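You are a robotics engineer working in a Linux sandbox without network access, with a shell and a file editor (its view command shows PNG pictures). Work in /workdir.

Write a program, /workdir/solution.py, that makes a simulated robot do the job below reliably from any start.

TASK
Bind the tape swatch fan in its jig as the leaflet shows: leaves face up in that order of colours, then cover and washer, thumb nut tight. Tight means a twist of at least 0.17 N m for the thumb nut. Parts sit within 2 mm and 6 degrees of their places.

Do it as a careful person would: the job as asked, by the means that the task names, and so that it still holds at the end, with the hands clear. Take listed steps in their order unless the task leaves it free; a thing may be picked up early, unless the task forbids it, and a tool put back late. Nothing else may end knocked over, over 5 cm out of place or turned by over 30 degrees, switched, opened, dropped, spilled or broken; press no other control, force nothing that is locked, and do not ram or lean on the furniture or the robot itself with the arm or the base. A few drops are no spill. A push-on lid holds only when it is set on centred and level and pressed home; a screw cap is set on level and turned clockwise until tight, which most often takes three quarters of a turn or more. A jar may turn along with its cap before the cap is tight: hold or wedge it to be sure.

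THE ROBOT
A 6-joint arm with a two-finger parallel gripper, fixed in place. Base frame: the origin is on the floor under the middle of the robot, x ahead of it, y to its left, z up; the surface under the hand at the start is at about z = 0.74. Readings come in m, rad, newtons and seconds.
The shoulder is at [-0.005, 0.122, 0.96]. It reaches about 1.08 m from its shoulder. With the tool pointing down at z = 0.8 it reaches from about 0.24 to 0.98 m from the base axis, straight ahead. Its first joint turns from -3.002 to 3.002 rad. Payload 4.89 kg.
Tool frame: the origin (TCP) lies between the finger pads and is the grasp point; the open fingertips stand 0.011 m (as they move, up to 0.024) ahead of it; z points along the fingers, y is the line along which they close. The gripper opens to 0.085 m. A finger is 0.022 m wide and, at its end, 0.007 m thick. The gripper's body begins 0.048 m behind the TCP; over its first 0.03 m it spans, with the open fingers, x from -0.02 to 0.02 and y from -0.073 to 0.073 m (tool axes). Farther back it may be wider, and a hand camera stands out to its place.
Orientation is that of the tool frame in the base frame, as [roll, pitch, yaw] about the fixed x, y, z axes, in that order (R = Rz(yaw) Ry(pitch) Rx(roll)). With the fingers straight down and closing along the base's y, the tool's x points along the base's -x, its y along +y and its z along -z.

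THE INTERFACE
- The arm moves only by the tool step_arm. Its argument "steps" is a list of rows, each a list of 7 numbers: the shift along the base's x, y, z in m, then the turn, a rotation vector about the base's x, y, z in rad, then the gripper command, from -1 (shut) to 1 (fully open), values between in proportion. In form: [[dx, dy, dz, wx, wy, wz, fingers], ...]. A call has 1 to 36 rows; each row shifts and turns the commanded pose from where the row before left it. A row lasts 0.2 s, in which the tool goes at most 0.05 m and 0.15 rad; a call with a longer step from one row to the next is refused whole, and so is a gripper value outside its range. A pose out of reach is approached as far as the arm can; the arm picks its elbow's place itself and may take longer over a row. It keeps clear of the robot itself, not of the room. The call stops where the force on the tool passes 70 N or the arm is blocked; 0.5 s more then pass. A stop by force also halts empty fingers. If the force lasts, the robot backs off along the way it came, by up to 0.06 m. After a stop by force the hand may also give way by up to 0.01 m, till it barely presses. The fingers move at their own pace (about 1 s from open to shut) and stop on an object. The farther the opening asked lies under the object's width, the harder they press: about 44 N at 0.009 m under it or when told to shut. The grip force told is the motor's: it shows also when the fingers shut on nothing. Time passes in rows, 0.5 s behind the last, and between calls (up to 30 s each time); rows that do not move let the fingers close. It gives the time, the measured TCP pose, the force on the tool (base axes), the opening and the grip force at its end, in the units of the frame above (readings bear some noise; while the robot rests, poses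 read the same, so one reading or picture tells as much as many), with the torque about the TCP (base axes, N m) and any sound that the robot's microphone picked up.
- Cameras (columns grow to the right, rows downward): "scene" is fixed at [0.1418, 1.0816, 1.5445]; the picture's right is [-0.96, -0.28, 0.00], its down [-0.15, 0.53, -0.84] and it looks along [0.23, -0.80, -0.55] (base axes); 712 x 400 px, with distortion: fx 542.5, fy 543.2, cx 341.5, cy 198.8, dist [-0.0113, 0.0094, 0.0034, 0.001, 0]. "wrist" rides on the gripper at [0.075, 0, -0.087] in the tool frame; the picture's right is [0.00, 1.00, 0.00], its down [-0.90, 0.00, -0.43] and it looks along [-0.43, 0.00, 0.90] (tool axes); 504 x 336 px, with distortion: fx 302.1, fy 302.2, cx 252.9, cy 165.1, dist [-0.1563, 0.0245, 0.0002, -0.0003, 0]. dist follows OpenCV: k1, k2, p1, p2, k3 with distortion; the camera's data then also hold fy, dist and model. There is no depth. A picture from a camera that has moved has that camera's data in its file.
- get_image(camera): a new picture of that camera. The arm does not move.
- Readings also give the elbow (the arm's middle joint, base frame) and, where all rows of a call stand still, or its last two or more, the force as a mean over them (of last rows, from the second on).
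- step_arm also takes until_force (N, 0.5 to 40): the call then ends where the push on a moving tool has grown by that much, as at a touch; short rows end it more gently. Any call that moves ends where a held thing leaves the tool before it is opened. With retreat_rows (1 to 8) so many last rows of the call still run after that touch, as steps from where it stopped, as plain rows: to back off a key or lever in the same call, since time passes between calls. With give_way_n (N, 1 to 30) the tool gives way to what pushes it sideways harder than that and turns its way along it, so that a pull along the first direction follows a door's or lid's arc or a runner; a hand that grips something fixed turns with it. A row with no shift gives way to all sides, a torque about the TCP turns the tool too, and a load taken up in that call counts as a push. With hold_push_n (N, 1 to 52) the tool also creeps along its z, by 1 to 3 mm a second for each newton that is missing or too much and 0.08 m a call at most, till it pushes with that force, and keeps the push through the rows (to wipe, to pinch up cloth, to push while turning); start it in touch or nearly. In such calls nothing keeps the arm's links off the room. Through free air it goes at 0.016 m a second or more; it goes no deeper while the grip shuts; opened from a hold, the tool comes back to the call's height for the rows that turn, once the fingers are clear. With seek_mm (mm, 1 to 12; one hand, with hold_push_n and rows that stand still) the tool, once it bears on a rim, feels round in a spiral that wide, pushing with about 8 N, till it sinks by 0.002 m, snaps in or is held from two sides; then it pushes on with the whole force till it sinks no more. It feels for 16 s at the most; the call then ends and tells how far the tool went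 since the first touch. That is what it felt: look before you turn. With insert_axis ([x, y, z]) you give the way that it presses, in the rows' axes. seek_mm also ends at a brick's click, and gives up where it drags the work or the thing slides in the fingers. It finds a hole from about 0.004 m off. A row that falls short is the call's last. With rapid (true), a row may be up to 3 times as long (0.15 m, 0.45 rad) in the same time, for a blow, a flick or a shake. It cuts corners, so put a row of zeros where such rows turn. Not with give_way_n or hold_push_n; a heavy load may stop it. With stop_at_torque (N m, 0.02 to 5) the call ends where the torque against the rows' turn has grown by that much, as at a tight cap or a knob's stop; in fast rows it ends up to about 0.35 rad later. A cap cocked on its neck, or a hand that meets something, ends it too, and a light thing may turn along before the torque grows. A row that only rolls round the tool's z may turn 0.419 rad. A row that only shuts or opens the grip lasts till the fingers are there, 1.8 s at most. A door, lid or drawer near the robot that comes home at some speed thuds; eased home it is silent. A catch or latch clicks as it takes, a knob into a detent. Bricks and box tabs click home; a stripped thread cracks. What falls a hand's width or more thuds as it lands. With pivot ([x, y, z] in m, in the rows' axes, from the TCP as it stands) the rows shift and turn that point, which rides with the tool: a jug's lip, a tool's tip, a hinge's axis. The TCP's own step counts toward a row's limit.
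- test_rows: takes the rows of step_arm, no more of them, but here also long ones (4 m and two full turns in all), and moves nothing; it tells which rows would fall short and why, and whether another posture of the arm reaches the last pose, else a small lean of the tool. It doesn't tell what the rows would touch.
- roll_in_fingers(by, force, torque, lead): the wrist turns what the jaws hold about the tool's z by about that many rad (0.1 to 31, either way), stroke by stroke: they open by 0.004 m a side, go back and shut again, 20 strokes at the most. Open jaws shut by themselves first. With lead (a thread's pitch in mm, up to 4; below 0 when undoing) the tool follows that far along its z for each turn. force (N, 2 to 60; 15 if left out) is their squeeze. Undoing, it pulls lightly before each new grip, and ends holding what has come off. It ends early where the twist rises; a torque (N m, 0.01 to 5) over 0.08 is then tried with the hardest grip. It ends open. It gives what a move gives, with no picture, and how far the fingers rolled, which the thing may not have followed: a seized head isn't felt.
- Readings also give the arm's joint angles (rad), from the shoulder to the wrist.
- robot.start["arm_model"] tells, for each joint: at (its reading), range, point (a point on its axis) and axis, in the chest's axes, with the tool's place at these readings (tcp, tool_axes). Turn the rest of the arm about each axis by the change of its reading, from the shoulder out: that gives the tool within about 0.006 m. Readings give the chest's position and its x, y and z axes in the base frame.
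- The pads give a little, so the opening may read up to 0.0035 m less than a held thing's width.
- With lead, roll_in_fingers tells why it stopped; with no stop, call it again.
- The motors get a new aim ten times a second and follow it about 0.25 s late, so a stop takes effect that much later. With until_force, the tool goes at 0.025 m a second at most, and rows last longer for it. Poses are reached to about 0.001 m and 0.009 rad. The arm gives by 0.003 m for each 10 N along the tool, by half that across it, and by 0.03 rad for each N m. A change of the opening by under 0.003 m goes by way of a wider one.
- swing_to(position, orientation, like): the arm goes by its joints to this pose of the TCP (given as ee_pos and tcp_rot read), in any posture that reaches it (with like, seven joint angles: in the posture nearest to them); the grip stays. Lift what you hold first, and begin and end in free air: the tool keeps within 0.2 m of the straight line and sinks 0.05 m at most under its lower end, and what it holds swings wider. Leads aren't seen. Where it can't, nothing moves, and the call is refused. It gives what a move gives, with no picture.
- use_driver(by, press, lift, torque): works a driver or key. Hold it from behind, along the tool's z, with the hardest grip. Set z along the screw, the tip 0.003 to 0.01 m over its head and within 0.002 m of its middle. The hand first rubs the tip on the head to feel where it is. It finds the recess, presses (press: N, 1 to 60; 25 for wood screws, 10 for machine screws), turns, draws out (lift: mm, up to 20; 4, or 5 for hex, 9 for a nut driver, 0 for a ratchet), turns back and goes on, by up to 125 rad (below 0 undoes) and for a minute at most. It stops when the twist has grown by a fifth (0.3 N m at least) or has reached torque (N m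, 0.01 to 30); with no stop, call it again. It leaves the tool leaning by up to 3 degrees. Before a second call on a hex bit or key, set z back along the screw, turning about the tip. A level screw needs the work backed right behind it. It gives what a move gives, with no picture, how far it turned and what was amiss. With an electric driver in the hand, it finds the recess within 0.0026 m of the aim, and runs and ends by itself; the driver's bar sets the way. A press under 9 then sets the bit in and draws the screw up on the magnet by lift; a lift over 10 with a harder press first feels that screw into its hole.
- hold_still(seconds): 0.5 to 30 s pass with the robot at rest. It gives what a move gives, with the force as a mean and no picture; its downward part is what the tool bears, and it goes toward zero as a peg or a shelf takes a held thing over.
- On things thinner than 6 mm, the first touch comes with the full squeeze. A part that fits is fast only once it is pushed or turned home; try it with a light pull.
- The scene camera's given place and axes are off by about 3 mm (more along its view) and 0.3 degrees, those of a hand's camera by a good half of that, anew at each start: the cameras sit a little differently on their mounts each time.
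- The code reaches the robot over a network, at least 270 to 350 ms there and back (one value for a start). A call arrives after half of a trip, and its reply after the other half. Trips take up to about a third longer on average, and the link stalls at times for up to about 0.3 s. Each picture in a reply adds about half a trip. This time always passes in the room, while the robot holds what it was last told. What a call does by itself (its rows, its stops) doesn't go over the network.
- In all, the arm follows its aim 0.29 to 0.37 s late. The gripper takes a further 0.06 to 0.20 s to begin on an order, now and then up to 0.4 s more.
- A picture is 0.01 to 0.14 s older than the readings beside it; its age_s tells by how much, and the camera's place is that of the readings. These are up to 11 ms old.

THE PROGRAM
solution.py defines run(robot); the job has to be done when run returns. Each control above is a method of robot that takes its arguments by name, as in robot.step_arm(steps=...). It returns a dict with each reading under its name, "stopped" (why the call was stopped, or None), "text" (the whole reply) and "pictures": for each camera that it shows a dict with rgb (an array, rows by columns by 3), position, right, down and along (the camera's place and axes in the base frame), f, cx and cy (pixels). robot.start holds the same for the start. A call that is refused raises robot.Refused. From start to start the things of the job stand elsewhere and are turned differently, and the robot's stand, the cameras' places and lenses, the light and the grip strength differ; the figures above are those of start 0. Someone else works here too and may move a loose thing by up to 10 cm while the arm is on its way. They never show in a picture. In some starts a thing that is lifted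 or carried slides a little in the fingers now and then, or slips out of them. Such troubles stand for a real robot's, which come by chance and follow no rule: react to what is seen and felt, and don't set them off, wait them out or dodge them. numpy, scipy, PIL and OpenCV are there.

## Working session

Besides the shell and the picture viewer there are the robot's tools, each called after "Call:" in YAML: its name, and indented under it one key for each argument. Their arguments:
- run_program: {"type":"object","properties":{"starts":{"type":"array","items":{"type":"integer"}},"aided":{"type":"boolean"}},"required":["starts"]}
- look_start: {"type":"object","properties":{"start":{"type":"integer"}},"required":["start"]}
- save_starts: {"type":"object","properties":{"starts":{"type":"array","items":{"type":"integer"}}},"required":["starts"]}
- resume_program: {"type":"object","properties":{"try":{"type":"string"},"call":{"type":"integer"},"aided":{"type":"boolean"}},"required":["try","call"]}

Start 0 reads:
clock: 0.0
ee_pos: [0.5075, 0.3887, 1.0682]
tcp_rot: [-3.141, 0.0, -3.141]
ft_force: [-0.6, -0.9, -0.4]
torque: [0.01, 0.0, 0.0]
finger_gap: 0.0853
grip_force: 0.1
joint angles: [0.487, 0.216, 0.0, 1.522, 1.737, 1.571, 0.487]
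elbow: [0.1364, 0.0483, 1.3749]
chest position: [-0.0002, 0.0001, 0.9601]
chest axes: [[1.0, 0.0, 0.0], [0.0, 1.0, 0.0], [0.0, 0.0, 1.0]]
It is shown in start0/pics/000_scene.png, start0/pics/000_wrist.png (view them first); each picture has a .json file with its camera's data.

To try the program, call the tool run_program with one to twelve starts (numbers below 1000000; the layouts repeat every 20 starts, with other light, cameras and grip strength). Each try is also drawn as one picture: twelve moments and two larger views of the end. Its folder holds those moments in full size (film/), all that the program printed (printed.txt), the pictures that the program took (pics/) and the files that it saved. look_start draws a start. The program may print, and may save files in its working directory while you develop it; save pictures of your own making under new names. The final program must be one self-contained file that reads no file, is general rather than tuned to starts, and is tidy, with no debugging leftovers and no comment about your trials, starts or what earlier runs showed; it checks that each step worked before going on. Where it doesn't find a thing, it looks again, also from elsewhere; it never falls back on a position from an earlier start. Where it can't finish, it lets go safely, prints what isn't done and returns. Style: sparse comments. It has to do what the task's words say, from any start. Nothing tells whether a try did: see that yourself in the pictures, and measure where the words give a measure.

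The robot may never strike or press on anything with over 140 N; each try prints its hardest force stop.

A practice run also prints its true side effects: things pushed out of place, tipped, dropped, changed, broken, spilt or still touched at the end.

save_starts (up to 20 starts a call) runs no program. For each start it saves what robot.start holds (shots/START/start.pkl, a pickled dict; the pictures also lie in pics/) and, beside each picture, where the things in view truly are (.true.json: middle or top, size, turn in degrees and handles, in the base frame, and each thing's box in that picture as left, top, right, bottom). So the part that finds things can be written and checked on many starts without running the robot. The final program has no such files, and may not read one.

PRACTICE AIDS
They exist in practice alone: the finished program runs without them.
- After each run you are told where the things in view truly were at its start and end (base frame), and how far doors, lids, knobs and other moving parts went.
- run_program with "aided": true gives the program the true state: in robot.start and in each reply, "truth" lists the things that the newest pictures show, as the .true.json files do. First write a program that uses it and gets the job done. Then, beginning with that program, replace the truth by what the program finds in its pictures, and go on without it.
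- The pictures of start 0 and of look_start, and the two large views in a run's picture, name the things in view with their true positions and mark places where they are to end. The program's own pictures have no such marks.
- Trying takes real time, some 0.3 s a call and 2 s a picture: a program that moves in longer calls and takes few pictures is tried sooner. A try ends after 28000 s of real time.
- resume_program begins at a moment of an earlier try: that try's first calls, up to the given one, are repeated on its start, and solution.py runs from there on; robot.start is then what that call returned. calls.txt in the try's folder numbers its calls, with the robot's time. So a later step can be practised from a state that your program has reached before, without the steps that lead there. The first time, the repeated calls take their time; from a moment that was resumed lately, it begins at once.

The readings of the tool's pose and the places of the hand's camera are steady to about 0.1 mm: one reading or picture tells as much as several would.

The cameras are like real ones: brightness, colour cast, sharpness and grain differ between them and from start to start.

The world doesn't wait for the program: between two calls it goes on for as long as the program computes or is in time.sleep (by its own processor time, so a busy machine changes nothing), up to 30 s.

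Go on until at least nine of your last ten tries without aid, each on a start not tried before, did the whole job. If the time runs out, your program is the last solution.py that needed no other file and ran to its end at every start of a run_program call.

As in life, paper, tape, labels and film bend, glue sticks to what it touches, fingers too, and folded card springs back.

```bash
cd /workdir; ls -laR . | head -50; cat start0/pics/*.json; nproc; free -g; python3 -c "import cv2, numpy, scipy; print(cv2.__version__, numpy.__version__, scipy.__version__)"
```

```text
.:
total 16
drwxr-xr-x  4 agent agent 4096 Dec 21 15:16 .
drwxr-xr-x 22 root  root  4096 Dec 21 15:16 ..
drwxr-xr-x  2 agent agent 4096 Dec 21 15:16 pics
drwxr-xr-x  3 agent agent 4096 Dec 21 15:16 start0

./pics:
total 8
drwxr-xr-x 2 agent agent 4096 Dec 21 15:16 .
drwxr-xr-x 4 agent agent 4096 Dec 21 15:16 ..

./start0:
total 12
drwxr-xr-x 3 agent agent 4096 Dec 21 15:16 .
drwxr-xr-x 4 agent agent 4096 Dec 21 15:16 ..
drwxr-xr-x 2 agent agent 4096 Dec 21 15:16 pics

./start0/pics:
total 636
drwxr-xr-x 2 agent agent   4096 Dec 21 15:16 .
drwxr-xr-x 3 agent agent   4096 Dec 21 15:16 ..
-rw-r--r-- 1 agent agent    274 Jan  1  1970 000_scene.json
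-rw-r--r-- 1 agent agent 404203 Jan  1  1970 000_scene.png
-rw-r--r-- 1 agent agent    269 Jan  1  1970 000_wrist.json
-rw-r--r-- 1 agent agent 227156 Jan  1  1970 000_wrist.png
{"position": [0.1418, 1.0816, 1.5445], "right": [-0.9598, -0.2806, 0.0], "down": [-0.1535, 0.525, -0.8371], "along": [0.2349, -0.8035, -0.547], "f": 542.5, "cx": 341.5, "cy": 198.8, "fy": 543.2, "dist": [-0.0113, 0.0094, 0.0034, 0.001, 0], "model": "radial", "age_s": 0.043}{"position": [0.433, 0.3884, 1.1551], "right": [0.0011, 1.0, -0.0025], "down": [0.902, 0.0, 0.4319], "along": [0.4319, -0.0027, -0.902], "f": 302.1, "cx": 252.9, "cy": 165.1, "fy": 302.2, "dist": [-0.1563, 0.0245, 0.0002, -0.0003, 0], "model": "radial", "age_s": 0.035}2
               total        used        free      shared  buff/cache   available
Mem:               3           0           3           0           0           3
Swap:              0           0           0
4.12.0 2.3.5 1.16.1
```

View /workdir/start0/pics/000_scene.png

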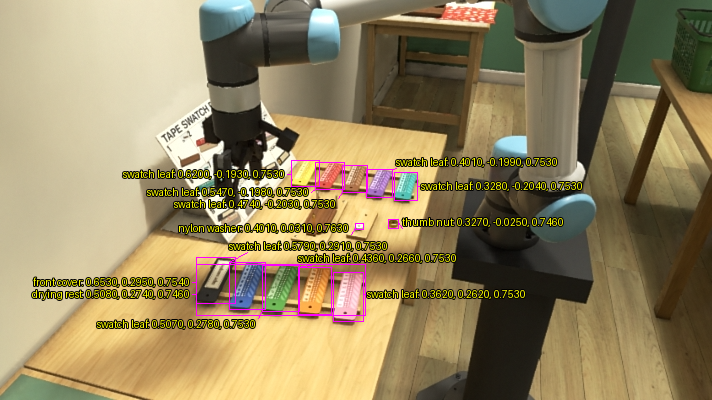

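View /workdir/start0/pics/000_wrist.png

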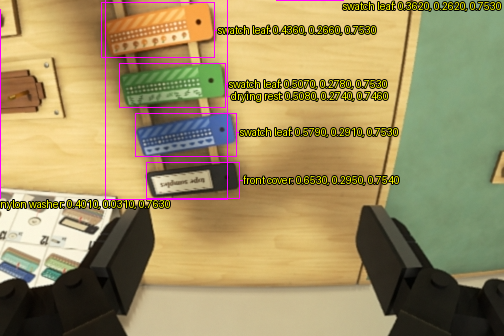

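Call:
save_starts:
  starts: [0,1,2,3,4,5,6,7,8,9,10,11,12,13,14,15,16,17,18,19]

```text
shots/0: start.pkl, pics/000_scene.true.json, pics/000_wrist.true.json
shots/1: start.pkl, pics/000_scene.true.json, pics/000_wrist.true.json
shots/2: start.pkl, pics/000_scene.true.json, pics/000_wrist.true.json
shots/3: start.pkl, pics/000_scene.true.json, pics/000_wrist.true.json
shots/4: start.pkl, pics/000_scene.true.json, pics/000_wrist.true.json
shots/5: start.pkl, pics/000_scene.true.json, pics/000_wrist.true.json
shots/6: start.pkl, pics/000_scene.true.json, pics/000_wrist.true.json
shots/7: start.pkl, pics/000_scene.true.json, pics/000_wrist.true.json
shots/8: start.pkl, pics/000_scene.true.json, pics/000_wrist.true.json
shots/9: start.pkl, pics/000_scene.true.json, pics/000_wrist.true.json
shots/10: start.pkl, pics/000_scene.true.json, pics/000_wrist.true.json
shots/11: start.pkl, pics/000_scene.true.json, pics/000_wrist.true.json
shots/12: start.pkl, pics/000_scene.true.json, pics/000_wrist.true.json
shots/13: start.pkl, pics/000_scene.true.json, pics/000_wrist.true.json
shots/14: start.pkl, pics/000_scene.true.json, pics/000_wrist.true.json
shots/15: start.pkl, pics/000_scene.true.json, pics/000_wrist.true.json
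shots/16: start.pkl, pics/000_scene.true.json, pics/000_wrist.true.json
shots/17: start.pkl, pics/000_scene.true.json, pics/000_wrist.true.json
shots/18: start.pkl, pics/000_scene.true.json, pics/000_wrist.true.json
shots/19: start.pkl, pics/000_scene.true.json, pics/000_wrist.true.json
```

Call:
look_start:
  start: 1

```text
clock: 0.0
ee_pos: [0.5289, 0.1856, 1.0644]
tcp_rot: [3.141, 0.0, 3.141]
ft_force: [-0.3, 0.1, -0.3]
torque: [-0.01, 0.01, 0.0]
finger_gap: 0.0853
grip_force: 0.0
joint angles: [0.108, 0.005, 0.0, 1.768, 1.773, 1.571, 0.108]
elbow: [0.0617, 0.0058, 1.388]
chest position: [-0.0, 0.0, 0.9599]
chest axes: [[1.0, 0.0, 0.0], [0.0, 1.0, 0.0], [0.0, 0.0, 1.0]]
pictures: runs/002_start1/pics/000_scene.png, runs/002_start1/pics/000_wrist.png
```

```bash
cd /workdir; ls -R shots/0 runs; cat shots/0/pics/000_scene.true.json; echo; cat shots/0/pics/000_wrist.true.json; python3 -c "
import pickle
d=pickle.load(open('shots/0/start.pkl','rb'))
for k,v in d.items():
    if k=='pictures':
        for c,p in v.items():
            print(c,{kk:(vv if kk!='rgb' else vv.shape) for kk,vv in p.items()})
    else: print(k,v)
"
```

```text
runs:
002_start1

runs/002_start1:
pics

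runs/002_start1/pics:
000_scene.json
000_scene.png
000_wrist.json
000_wrist.png

shots/0:
pics
start.pkl

shots/0/pics:
000_scene.json
000_scene.png
000_scene.true.json
000_wrist.json
000_wrist.png
000_wrist.true.json
{"time_s": 0.0, "things": [{"name": "swatch leaf", "centre": [0.547, -0.198, 0.753], "size": [0.14, 0.045, 0.003], "yaw": -90.0, "tilt": 0, "foot_top_z": [0.752, 0.755], "box": [315, 162, 344, 189]}, {"name": "swatch leaf", "centre": [0.436, 0.266, 0.753], "size": [0.14, 0.045, 0.003], "yaw": -82.0, "tilt": 0, "foot_top_z": [0.752, 0.755], "box": [298, 267, 331, 314]}, {"name": "swatch leaf", "centre": [0.62, -0.193, 0.753], "size": [0.14, 0.045, 0.003], "yaw": -86.0, "tilt": 0, "foot_top_z": [0.752, 0.755], "box": [291, 160, 319, 186]}, {"name": "swatch leaf", "centre": [0.507, 0.278, 0.753], "size": [0.14, 0.045, 0.003], "yaw": -84.0, "tilt": 0, "foot_top_z": [0.752, 0.755], "box": [262, 265, 299, 311]}, {"name": "swatch leaf", "centre": [0.328, -0.204, 0.753], "size": [0.14, 0.045, 0.003], "yaw": -88.0, "tilt": 0, "foot_top_z": [0.752, 0.755], "box": [394, 172, 417, 200]}, {"name": "swatch leaf", "centre": [0.579, 0.291, 0.753], "size": [0.14, 0.045, 0.003], "yaw": -80.0, "tilt": 0, "foot_top_z": [0.752, 0.755], "box": [229, 262, 265, 309]}, {"name": "swatch leaf", "centre": [0.401, -0.199, 0.753], "size": [0.14, 0.045, 0.003], "yaw": -90.0, "tilt": 0, "foot_top_z": [0.752, 0.755], "box": [366, 169, 392, 197]}, {"name": "swatch leaf", "centre": [0.362, 0.262, 0.753], "size": [0.14, 0.045, 0.003], "yaw": -82.0, "tilt": 0, "foot_top_z": [0.752, 0.755], "box": [333, 272, 363, 321]}, {"name": "swatch leaf", "centre": [0.474, -0.203, 0.753], "size": [0.14, 0.045, 0.003], "yaw": -86.0, "tilt": 0, "foot_top_z": [0.752, 0.755], "box": [342, 165, 367, 192]}, {"name":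 "front cover", "centre": [0.653, 0.295, 0.754], "size": [0.14, 0.045, 0.004], "yaw": -82.0, "tilt": 0, "foot_top_z": [0.752, 0.756], "box": [196, 257, 235, 303]}, {"name": "nylon washer", "centre": [0.401, 0.031, 0.763], "size": [0.022, 0.022, 0.002], "yaw": 88.0, "tilt": 0, "foot_top_z": [0.762, 0.764], "box": [355, 223, 363, 229]}, {"name": "thumb nut", "centre": [0.327, -0.025, 0.746], "size": [0.025, 0.025, 0.012], "yaw": 51.0, "tilt": 0, "foot_top_z": [0.74, 0.752], "box": [388, 219, 398, 228]}, {"name": "drying rest", "centre": [0.508, 0.274, 0.746], "size": [0.098, 0.35, 0.012], "yaw": -82.0, "tilt": 0, "foot_top_z": [0.74, 0.752], "box": [196, 264, 365, 315]}]}
{"time_s": 0.0, "things": [{"name": "swatch leaf", "centre": [0.547, -0.198, 0.753], "size": [0.14, 0.045, 0.003], "yaw": -90.0, "tilt": 0, "foot_top_z": [0.752, 0.755]}, {"name": "swatch leaf", "centre": [0.436, 0.266, 0.753], "size": [0.14, 0.045, 0.003], "yaw": -82.0, "tilt": 0, "foot_top_z": [0.752, 0.755], "box": [101, 2, 214, 57]}, {"name": "swatch leaf", "centre": [0.62, -0.193, 0.753], "size": [0.14, 0.045, 0.003], "yaw": -86.0, "tilt": 0, "foot_top_z": [0.752, 0.755]}, {"name": "swatch leaf", "centre": [0.507, 0.278, 0.753], "size": [0.14, 0.045, 0.003], "yaw": -84.0, "tilt": 0, "foot_top_z": [0.752, 0.755], "box": [119, 63, 225, 107]}, {"name": "swatch leaf", "centre": [0.328, -0.204, 0.753], "size": [0.14, 0.045, 0.003], "yaw": -88.0, "tilt": 0, "foot_top_z": [0.752, 0.755]}, {"name": "swatch leaf", "centre": [0.579, 0.291, 0.753], "size": [0.14, 0.045, 0.003], "yaw": -80.0, "tilt": 0, "foot_top_z": [0.752, 0.755], "box": [135, 113, 236, 156]}, {"name": "swatch leaf", "centre": [0.401, -0.199, 0.753], "size": [0.14, 0.045, 0.003], "yaw": -90.0, "tilt": 0, "foot_top_z": [0.752, 0.755]}, {"name":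 "swatch leaf", "centre": [0.362, 0.262, 0.753], "size": [0.14, 0.045, 0.003], "yaw": -82.0, "tilt": 0, "foot_top_z": [0.752, 0.755], "box": [95, -29, 208, -1]}, {"name": "swatch leaf", "centre": [0.474, -0.203, 0.753], "size": [0.14, 0.045, 0.003], "yaw": -86.0, "tilt": 0, "foot_top_z": [0.752, 0.755]}, {"name": "front cover", "centre": [0.653, 0.295, 0.754], "size": [0.14, 0.045, 0.004], "yaw": -82.0, "tilt": 0, "foot_top_z": [0.752, 0.756], "box": [146, 162, 239, 198]}, {"name": "nylon washer", "centre": [0.401, 0.031, 0.763], "size": [0.022, 0.022, 0.002], "yaw": 88.0, "tilt": 0, "foot_top_z": [0.762, 0.764], "box": [-10, 9, 0, 27]}, {"name": "thumb nut", "centre": [0.327, -0.025, 0.746], "size": [0.025, 0.025, 0.012], "yaw": 51.0, "tilt": 0, "foot_top_z": [0.74, 0.752]}, {"name": "drying rest", "centre": [0.508, 0.274, 0.746], "size": [0.098, 0.35, 0.012], "yaw": -82.0, "tilt": 0, "foot_top_z": [0.74, 0.752], "box": [105, -20, 227, 199]}]}stopped None
text clock: 0.0
ee_pos: [0.5075, 0.3887, 1.0682]
tcp_rot: [-3.141, 0.0, -3.141]
ft_force: [-0.6, -0.9, -0.4]
torque: [0.01, 0.0, 0.0]
finger_gap: 0.0853
grip_force: 0.1
joint angles: [0.487, 0.216, 0.0, 1.522, 1.737, 1.571, 0.487]
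elbow: [0.1364, 0.0483, 1.3749]
chest position: [-0.0002, 0.0001, 0.9601]
chest axes: [[1.0, 0.0, 0.0], [0.0, 1.0, 0.0], [0.0, 0.0, 1.0]]
clock 0.0
ee_pos [0.5075, 0.3887, 1.0682]
tcp_rot [-3.141, 0.0, -3.141]
ft_force [-0.6, -0.9, -0.4]
torque [0.01, 0.0, 0.0]
finger_gap 0.0853
grip_force 0.1
joint angles [0.487, 0.216, 0.0, 1.522, 1.737, 1.571, 0.487]
elbow [0.1364, 0.0483, 1.3749]
chest position [-0.0002, 0.0001, 0.9601]
chest axes [[1.0, 0.0, 0.0], [0.0, 1.0, 0.0], [0.0, 0.0, 1.0]]
scene {'position': array([0.1418, 1.0816, 1.5445]), 'right': array([-0.9598, -0.2806,  0.    ]), 'down': array([-0.1535,  0.525 , -0.8371]), 'along': array([ 0.2349, -0.8035, -0.547 ]), 'f': 542.5, 'cx': 341.5, 'cy': 198.8, 'fy': 543.2, 'dist': array([-0.0113,  0.0094,  0.0034,  0.001 ,  0.    ]), 'model': 'radial', 'age_s': 0.043, 'rgb': (400, 712, 3)}
wrist {'position': array([0.433 , 0.3884, 1.1551]), 'right': array([ 0.0011,  1.    , -0.0025]), 'down': array([0.902 , 0.    , 0.4319]), 'along': array([ 0.4319, -0.0027, -0.902 ]), 'f': 302.1, 'cx': 252.9, 'cy': 165.1, 'fy': 302.2, 'dist': array([-0.1563,  0.0245,  0.0002, -0.0003,  0.    ]), 'model': 'radial', 'age_s': 0.035, 'rgb': (336, 504, 3)}
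arm_model {'at': [0.48712, 0.21572, 0.0, 1.52175, 1.73748, 1.5708, 0.48712], 'range': [[-2.96706, 2.96706], [-1.65806, 1.95477], [0.0, 0.0], [0.03491, 2.86234], [-1.15192, 4.76475], [-2.96706, 2.96706], [-3.05433, 3.05433]], 'point': [[0.06, 0.0, 0.0], [-0.0046, 0.122, 0.0], [-0.0046, 0.122, 0.0], [0.1371, 0.0488, 0.4152], [0.4787, 0.2297, 0.3501], [0.4193, 0.3419, 0.3501], [0.5076, 0.3887, 0.2501]], 'axis': [[0.0, 0.0, 1.0], [-0.468, 0.8837, 0.0], [0.0, 0.0, 0.0], [-0.468, 0.8837, 0.0], [0.468, -0.8837, 0.0], [-0.8837, -0.468, 0.0], [0.0, 0.0, -1.0]], 'slides': [False, False, False, False, False, False, False], 'tcp': [0.5076, 0.3887, 0.1081], 'tool_axes': [[-1.0, 0.0, 0.0], [0.0, 1.0, 0.0], [0.0, 0.0, -1.0]]}
```

View /workdir/runs/002_start1/pics/000_scene.png

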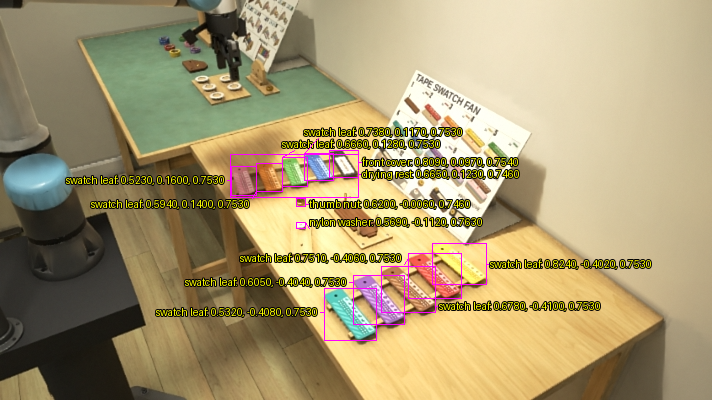

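View /workdir/runs/002_start1/pics/000_wrist.png

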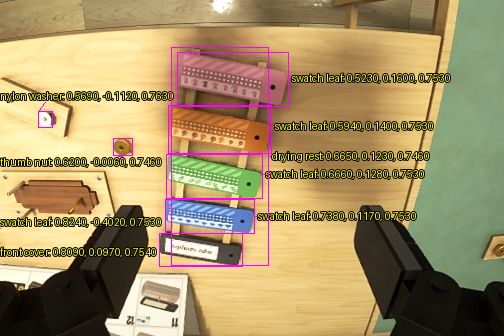

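```bash
cd /workdir; mkdir -p v; cat > mont.py <<'E'
import pickle, numpy as np, cv2
for cam in ['scene','wrist']:
    ims=[]
    for s in range(20):
        d=pickle.load(open(f'shots/{s}/start.pkl','rb'))
        im=d['pictures'][cam]['rgb'][:,:,::-1].copy()
        cv2.putText(im,str(s),(5,25),0,0.9,(0,0,255),2)
        ims.append(im)
    for k in range(0,20,6 if cam=='scene' else 12):
        n=6 if cam=='scene' else 12
        c=2 if cam=='scene' else 3
        sub=ims[k:k+n]
        while len(sub)%c: sub.append(np.zeros_like(sub[0]))
        cv2.imwrite(f'v/m_{cam}_{k}.png',np.vstack([np.hstack(sub[i:i+c]) for i in range(0,len(sub),c)]))
E
python3 mont.py; ls v
python3 - <<'E'
import json,pickle
for s in range(20):
    d=pickle.load(open(f'/workdir/shots/{s}/start.pkl','rb'))
    t=json.load(open(f'/workdir/shots/{s}/pics/000_scene.true.json'))
    print(s,d['ee_pos'],d['tcp_rot'],d['chest position'],d['pictures']['scene']['position'],round(d['pictures']['scene']['f']),d['pictures']['wrist']['f'],d['pictures']['wrist']['rgb'].shape)
    print('   ',' '.join(f"{x['name'].split()[-1][:4]}({x['centre'][0]:.2f},{x['centre'][1]:.2f},{x['centre'][2]:.3f},{x['yaw']:.0f},{x['tilt']})" for x in t['things']))
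E
```

```text
m_scene_0.png
m_scene_12.png
m_scene_18.png
m_scene_6.png
m_wrist_0.png
m_wrist_12.png
0 [0.5075, 0.3887, 1.0682] [-3.141, 0.0, -3.141] [-0.0002, 0.0001, 0.9601] [0.1418 1.0816 1.5445] 542 302.1 (336, 504, 3)
    leaf(0.55,-0.20,0.753,-90,0) leaf(0.44,0.27,0.753,-82,0) leaf(0.62,-0.19,0.753,-86,0) leaf(0.51,0.28,0.753,-84,0) leaf(0.33,-0.20,0.753,-88,0) leaf(0.58,0.29,0.753,-80,0) leaf(0.40,-0.20,0.753,-90,0) leaf(0.36,0.26,0.753,-82,0) leaf(0.47,-0.20,0.753,-86,0) cove(0.65,0.29,0.754,-82,0) wash(0.40,0.03,0.763,88,0) nut(0.33,-0.03,0.746,51,0) rest(0.51,0.27,0.746,-82,0)
1 [0.5289, 0.1856, 1.0644] [3.141, 0.0, 3.141] [-0.0, 0.0, 0.9599] [ 0.1331 -1.0642  1.5931] 542 302.1 (336, 504, 3)
    leaf(0.75,-0.41,0.753,-91,0) leaf(0.59,0.14,0.753,-101,0) leaf(0.82,-0.40,0.753,-87,0) leaf(0.67,0.13,0.753,-103,0) leaf(0.53,-0.41,0.753,-89,0) leaf(0.74,0.12,0.753,-99,0) leaf(0.60,-0.40,0.753,-91,0) leaf(0.52,0.16,0.753,-101,0) leaf(0.68,-0.41,0.753,-87,0) cove(0.81,0.10,0.754,-101,0) wash(0.57,-0.11,0.763,65,0) nut(0.62,-0.01,0.746,-103,0) rest(0.67,0.12,0.746,-101,0)
2 [0.5604, -0.0, 1.0583] [-3.142, 0.0, -3.141] [0.0, 0.0, 0.96] [-0.084  -0.7843  1.3995] 541 302.1 (336, 504, 3)
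    leaf(0.53,-0.44,0.753,-114,0) leaf(0.42,0.11,0.753,-71,0) leaf(0.60,-0.46,0.753,-110,0) leaf(0.49,0.14,0.753,-73,0) leaf(0.33,-0.36,0.753,-112,0) leaf(0.56,0.16,0.753,-69,0) leaf(0.40,-0.38,0.753,-114,0) leaf(0.35,0.09,0.753,-71,0) leaf(0.46,-0.42,0.753,-110,0) cove(0.63,0.18,0.754,-71,0) wash(0.40,-0.09,0.763,96,0) nut(0.33,-0.22,0.746,120,0) boar(0.51,-0.14,0.772,-90,0) rest(0.49,0.13,0.746,-71,0) bloc(0.40,-0.12,0.753,-84,0) leaf(0.77,-0.24,0.873,-91,0)
3 [0.5564, 0.0713, 1.0105] [3.142, 0.0, 3.141] [-0.0001, 0.0, 0.96] [ 0.1106 -0.9572  1.7516] 542 302.1 (336, 504, 3)
    leaf(0.59,-0.38,0.753,-93,0) leaf(0.45,0.12,0.753,-94,0) leaf(0.67,-0.37,0.753,-89,0) leaf(0.52,0.12,0.753,-96,0) leaf(0.37,-0.37,0.753,-91,0) leaf(0.59,0.12,0.753,-92,0) leaf(0.45,-0.37,0.753,-93,0) leaf(0.38,0.13,0.753,-94,0) leaf(0.52,-0.38,0.753,-89,0) cove(0.67,0.11,0.754,-94,0) wash(0.44,-0.09,0.763,53,0) nut(0.37,-0.23,0.746,143,0) rest(0.52,0.12,0.746,-94,0) boar(0.56,-0.14,0.772,-90,0) bloc(0.42,-0.12,0.753,-127,0) leaf(0.82,-0.19,0.873,-93,0)
4 [0.5996, -0.1337, 1.0076] [3.141, 0.0, -3.141] [0.0, 0.0, 0.9599] [ 0.3966 -0.8318  1.4349] 456 302.1 (336, 504, 3)
    leaf(0.72,-0.41,0.753,-94,0) leaf(0.59,0.10,0.753,-102,0) leaf(0.80,-0.41,0.753,-90,0) leaf(0.67,0.09,0.753,-104,0) leaf(0.51,-0.40,0.753,-92,0) leaf(0.74,0.07,0.753,-100,0) leaf(0.58,-0.40,0.753,-94,0) leaf(0.53,0.12,0.753,-102,0) leaf(0.65,-0.41,0.753,-90,0) cove(0.81,0.05,0.754,-102,0) wash(0.62,-0.10,0.763,88,0) nut(0.53,-0.18,0.746,-108,0) bloc(0.62,-0.14,0.753,-92,0) boar(0.71,-0.20,0.772,-90,0) rest(0.67,0.08,0.746,-102,0) rest(0.65,-0.41,0.746,-92,0)
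5 [0.6164, -0.0448, 1.0287] [-3.142, 0.0, -3.142] [0.0001, 0.0002, 0.9601] [0.1835 0.5809 1.416 ] 526 302.1 (336, 504, 3)
    leaf(0.64,-0.30,0.753,-86,0) leaf(0.61,0.15,0.753,-82,0) leaf(0.71,-0.29,0.753,-82,0) leaf(0.69,0.17,0.753,-84,0) leaf(0.42,-0.32,0.753,-84,0) leaf(0.76,0.18,0.753,-80,0) leaf(0.49,-0.31,0.753,-86,0) leaf(0.54,0.15,0.753,-82,0) leaf(0.56,-0.31,0.753,-82,0) cove(0.83,0.18,0.754,-82,0) wash(0.49,0.00,0.763,91,0) nut(0.62,0.01,0.752,-111,35) boar(0.61,-0.10,0.772,-90,0) bloc(0.49,-0.03,0.753,-89,0) leaf(0.89,-0.17,0.873,-90,0) rest(0.69,0.16,0.746,-82,0)
6 [0.4277, -0.3921, 0.9887] [-3.141, 0.0, -3.14] [-0.0001, 0.0, 0.9603] [0.1104 0.4835 1.4805] 462 302.1 (336, 504, 3)
    leaf(0.59,-0.39,0.753,-91,0) leaf(0.45,0.10,0.753,-77,0) leaf(0.66,-0.39,0.753,-87,0) leaf(0.52,0.12,0.753,-79,0) leaf(0.37,-0.40,0.753,-89,0) leaf(0.59,0.14,0.753,-75,0) leaf(0.45,-0.39,0.753,-91,0) leaf(0.37,0.09,0.753,-77,0) leaf(0.52,-0.40,0.753,-87,0) cove(0.66,0.15,0.754,-77,0) wash(0.43,-0.09,0.763,94,0) nut(0.37,-0.04,0.746,-142,0) rest(0.52,-0.40,0.746,-89,0) bloc(0.43,-0.12,0.753,-86,0) boar(0.56,-0.14,0.772,-90,0)
7 [0.5413, 0.1376, 0.9923] [3.141, 0.0, 3.141] [-0.0, -0.0001, 0.9601] [ 0.2822 -0.8344  1.3841] 488 302.1 (336, 504, 3)
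    leaf(0.53,-0.33,0.753,-108,0) leaf(0.39,0.21,0.753,-85,0) leaf(0.60,-0.35,0.753,-104,0) leaf(0.47,0.22,0.753,-87,0) leaf(0.32,-0.27,0.753,-106,0) leaf(0.54,0.23,0.753,-83,0) leaf(0.39,-0.29,0.753,-108,0) leaf(0.32,0.21,0.753,-85,0) leaf(0.46,-0.31,0.753,-104,0) cove(0.61,0.23,0.754,-85,0) wash(0.34,0.02,0.763,92,0) nut(0.62,-0.11,0.746,110,0) rest(0.47,0.22,0.746,-85,0) boar(0.51,-0.04,0.772,-90,0) leaf(0.78,-0.04,0.873,-89,0) bloc(0.34,-0.01,0.753,-88,0)
8 [0.5505, 0.1045, 1.0373] [-3.142, 0.0, 3.142] [0.0001, -0.0001, 0.96] [0.0558 0.4217 1.3728] 478 302.1 (336, 504, 3)
    leaf(0.63,-0.41,0.753,-96,0) leaf(0.49,0.06,0.753,-90,0) leaf(0.70,-0.41,0.753,-92,0) leaf(0.56,0.06,0.753,-92,0) leaf(0.41,-0.40,0.753,-94,0) leaf(0.64,0.06,0.753,-88,0) leaf(0.49,-0.40,0.753,-96,0) leaf(0.42,0.06,0.753,-90,0) leaf(0.56,-0.41,0.753,-92,0) cove(0.71,0.06,0.754,-90,0) wash(0.50,-0.09,0.763,63,0) nut(0.74,-0.24,0.746,-88,0) rest(0.56,0.06,0.746,-90,0) bloc(0.48,-0.12,0.753,-117,0) boar(0.61,-0.20,0.772,-90,0)
9 [0.4563, 0.3219, 1.0398] [3.141, 0.0, -3.14] [-0.0, 0.0002, 0.9598] [ 0.1331 -0.6205  1.4537] 436 302.1 (336, 504, 3)
    leaf(0.60,-0.26,0.753,-84,0) leaf(0.44,0.22,0.753,-92,0) leaf(0.67,-0.25,0.753,-80,0) leaf(0.51,0.22,0.753,-94,0) leaf(0.38,-0.29,0.753,-82,0) leaf(0.58,0.22,0.753,-90,0) leaf(0.45,-0.28,0.753,-84,0) leaf(0.36,0.23,0.753,-92,0) leaf(0.52,-0.28,0.753,-80,0) cove(0.66,0.21,0.754,-92,0) wash(0.46,0.07,0.763,72,0) nut(0.69,0.06,0.746,163,0) rest(0.51,0.22,0.746,-92,0) bloc(0.45,0.04,0.753,-108,0)
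10 [0.5043, -0.0699, 1.0244] [3.141, 0.0, -3.142] [-0.0001, 0.0001, 0.96] [0.0721 0.9654 1.5006] 542 302.1 (336, 504, 3)
    leaf(0.60,-0.28,0.753,-86,0) leaf(0.47,0.22,0.753,-95,0) leaf(0.68,-0.27,0.753,-82,0) leaf(0.54,0.22,0.753,-97,0) leaf(0.39,-0.31,0.753,-84,0) leaf(0.61,0.21,0.753,-93,0) leaf(0.46,-0.30,0.753,-86,0) leaf(0.39,0.23,0.753,-95,0) leaf(0.53,-0.30,0.753,-82,0) cove(0.68,0.20,0.754,-95,0) wash(0.42,-0.06,0.763,114,0) nut(0.44,0.08,0.746,-3,0) boar(0.56,-0.04,0.772,-90,0) bloc(0.43,-0.09,0.753,-66,0) rest(0.53,-0.30,0.746,-84,0) leaf(0.83,-0.04,0.873,-90,0)
11 [0.5177, 0.222, 1.0625] [3.141, 0.0, -3.142] [0.0002, -0.0, 0.9599] [ 0.1678 -0.6276  1.6172] 500 302.1 (336, 504, 3)
    leaf(0.59,-0.38,0.753,-116,0) leaf(0.43,0.12,0.753,-91,0) leaf(0.66,-0.41,0.753,-112,0) leaf(0.51,0.12,0.753,-93,0) leaf(0.39,-0.29,0.753,-114,0) leaf(0.58,0.12,0.753,-89,0) leaf(0.46,-0.32,0.753,-116,0) leaf(0.36,0.12,0.753,-91,0) leaf(0.52,-0.35,0.753,-112,0) cove(0.65,0.12,0.754,-91,0) wash(0.39,-0.07,0.763,100,0) nut(0.47,-0.01,0.746,17,0) rest(0.51,0.12,0.746,-91,0) boar(0.56,-0.10,0.772,-90,0)
12 [0.4081, -0.4629, 1.0712] [-3.141, 0.0, -3.141] [0.0001, -0.0001, 0.9601] [0.2873 0.4604 1.4478] 447 302.1 (336, 504, 3)
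    leaf(0.60,-0.38,0.753,-92,0) leaf(0.44,0.04,0.753,-82,0) leaf(0.67,-0.38,0.753,-88,0) leaf(0.51,0.05,0.753,-84,0) leaf(0.38,-0.38,0.753,-90,0) leaf(0.59,0.06,0.753,-80,0) leaf(0.45,-0.38,0.753,-92,0) leaf(0.37,0.03,0.753,-82,0) leaf(0.53,-0.38,0.753,-88,0) cove(0.66,0.07,0.754,-82,0) wash(0.44,-0.13,0.763,99,0) nut(0.40,-0.51,0.746,4,0) rest(0.53,-0.39,0.746,-90,0) bloc(0.44,-0.16,0.753,-81,0)
13 [0.5157, 0.2178, 1.0892] [-3.142, 0.0, 3.141] [-0.0, 0.0, 0.9601] [ 0.2975 -0.6443  1.6311] 433 302.1 (336, 504, 3)
    leaf(0.70,-0.43,0.753,-92,0) leaf(0.55,-0.01,0.753,-72,0) leaf(0.77,-0.43,0.753,-88,0) leaf(0.62,0.02,0.753,-74,0) leaf(0.48,-0.43,0.753,-90,0) leaf(0.69,0.04,0.753,-70,0) leaf(0.55,-0.43,0.753,-92,0) leaf(0.48,-0.03,0.753,-72,0) leaf(0.63,-0.43,0.753,-88,0) cove(0.76,0.06,0.754,-72,0) wash(0.53,-0.18,0.763,69,0) nut(0.44,-0.41,0.746,-88,0) rest(0.62,0.01,0.746,-72,0)
14 [0.3292, -0.3135, 1.0789] [-3.14, 0.0, -3.14] [-0.0001, 0.0002, 0.9601] [0.2756 0.5057 1.4284] 457 302.1 (336, 504, 3)
    leaf(0.59,-0.40,0.753,-84,0) leaf(0.45,0.06,0.753,-80,0) leaf(0.67,-0.39,0.753,-80,0) leaf(0.53,0.07,0.753,-82,0) leaf(0.38,-0.43,0.753,-82,0) leaf(0.60,0.09,0.753,-78,0) leaf(0.45,-0.42,0.753,-84,0) leaf(0.38,0.05,0.753,-80,0) leaf(0.52,-0.41,0.753,-80,0) cove(0.67,0.09,0.754,-80,0) wash(0.43,-0.09,0.763,102,0) nut(0.48,-0.23,0.746,84,0) bloc(0.44,-0.12,0.753,-78,0) rest(0.52,-0.42,0.746,-82,0) boar(0.56,-0.14,0.772,-90,0)
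15 [0.5574, 0.0603, 1.0394] [-3.142, 0.0, -3.142] [0.0001, -0.0001, 0.9601] [0.075  0.6433 1.3647] 464 302.1 (336, 504, 3)
    leaf(0.76,-0.26,0.753,-111,0) leaf(0.50,0.29,0.753,-92,0) leaf(0.83,-0.28,0.753,-107,0) leaf(0.57,0.29,0.753,-94,0) leaf(0.55,-0.19,0.753,-109,0) leaf(0.64,0.29,0.753,-90,0) leaf(0.62,-0.21,0.753,-111,0) leaf(0.42,0.29,0.753,-92,0) leaf(0.69,-0.24,0.753,-107,0) cove(0.72,0.28,0.754,-92,0) wash(0.46,0.03,0.763,102,0) nut(0.72,0.15,0.746,68,0) boar(0.61,0.01,0.772,-90,0) bloc(0.47,-0.01,0.753,-78,0) rest(0.57,0.28,0.746,-92,0) leaf(0.87,0.09,0.873,-88,0)
16 [0.5552, -0.1135, 1.0359] [3.141, -0.001, -3.141] [-0.0001, -0.0002, 0.96] [0.2643 0.5877 1.4198] 478 302.1 (336, 504, 3)
    leaf(0.54,-0.34,0.753,-86,0) leaf(0.41,0.11,0.753,-79,0) leaf(0.62,-0.33,0.753,-82,0) leaf(0.48,0.13,0.753,-81,0) leaf(0.33,-0.36,0.753,-84,0) leaf(0.55,0.15,0.753,-77,0) leaf(0.40,-0.35,0.753,-86,0) leaf(0.34,0.10,0.753,-79,0) leaf(0.47,-0.35,0.753,-82,0) cove(0.63,0.15,0.754,-79,0) wash(0.33,-0.11,0.763,80,0) nut(0.63,-0.19,0.746,85,0) boar(0.51,-0.14,0.772,-90,0) leaf(0.79,-0.15,0.873,-90,0) bloc(0.33,-0.14,0.753,-100,0) rest(0.48,0.12,0.746,-79,0)
17 [0.4587, 0.2772, 1.0784] [-3.142, 0.0, 3.141] [0.0, 0.0001, 0.9601] [ 0.465  -0.6731  1.5111] 434 302.1 (336, 504, 3)
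    leaf(0.73,-0.29,0.753,-87,0) leaf(0.60,0.20,0.753,-109,0) leaf(0.80,-0.28,0.753,-83,0) leaf(0.67,0.18,0.753,-111,0) leaf(0.51,-0.31,0.753,-85,0) leaf(0.74,0.16,0.753,-107,0) leaf(0.58,-0.30,0.753,-87,0) leaf(0.53,0.23,0.753,-109,0) leaf(0.66,-0.30,0.753,-83,0) cove(0.81,0.13,0.754,-109,0) wash(0.54,-0.10,0.763,109,0) nut(0.48,0.09,0.746,109,0) rest(0.67,0.17,0.746,-109,0)
18 [0.552, -0.0608, 1.0453] [-3.141, 0.0, -3.141] [-0.0001, 0.0, 0.9598] [0.1854 0.6266 1.4351] 454 302.1 (336, 504, 3)
    leaf(0.65,-0.27,0.753,-87,0) leaf(0.49,0.24,0.753,-84,0) leaf(0.72,-0.26,0.753,-83,0) leaf(0.56,0.25,0.753,-86,0) leaf(0.43,-0.29,0.753,-85,0) leaf(0.64,0.26,0.753,-82,0) leaf(0.51,-0.28,0.753,-87,0) leaf(0.42,0.23,0.753,-84,0) leaf(0.58,-0.28,0.753,-83,0) cove(0.71,0.26,0.754,-84,0) wash(0.48,-0.05,0.763,67,0) nut(0.72,0.06,0.746,76,0) boar(0.61,0.01,0.772,-90,0) bloc(0.47,-0.08,0.753,-113,0) rest(0.58,-0.28,0.746,-85,0) leaf(0.87,0.00,0.873,-90,0)
19 [0.4842, -0.2768, 1.0071] [3.141, 0.0, 3.142] [-0.0, -0.0001, 0.9603] [0.3398 0.6188 1.5135] 407 302.1 (336, 504, 3)
    leaf(0.67,-0.31,0.753,-92,0) leaf(0.44,0.22,0.753,-95,0) leaf(0.75,-0.31,0.753,-88,0) leaf(0.52,0.21,0.753,-97,0) leaf(0.45,-0.31,0.753,-90,0) leaf(0.59,0.21,0.753,-93,0) leaf(0.53,-0.31,0.753,-92,0) leaf(0.37,0.23,0.753,-95,0) leaf(0.60,-0.32,0.753,-88,0) cove(0.66,0.20,0.754,-95,0) wash(0.38,0.01,0.763,110,0) nut(0.65,-0.17,0.746,170,0) rest(0.60,-0.32,0.746,-90,0) boar(0.56,-0.04,0.772,-90,0) bloc(0.39,-0.03,0.753,-70,0)
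```

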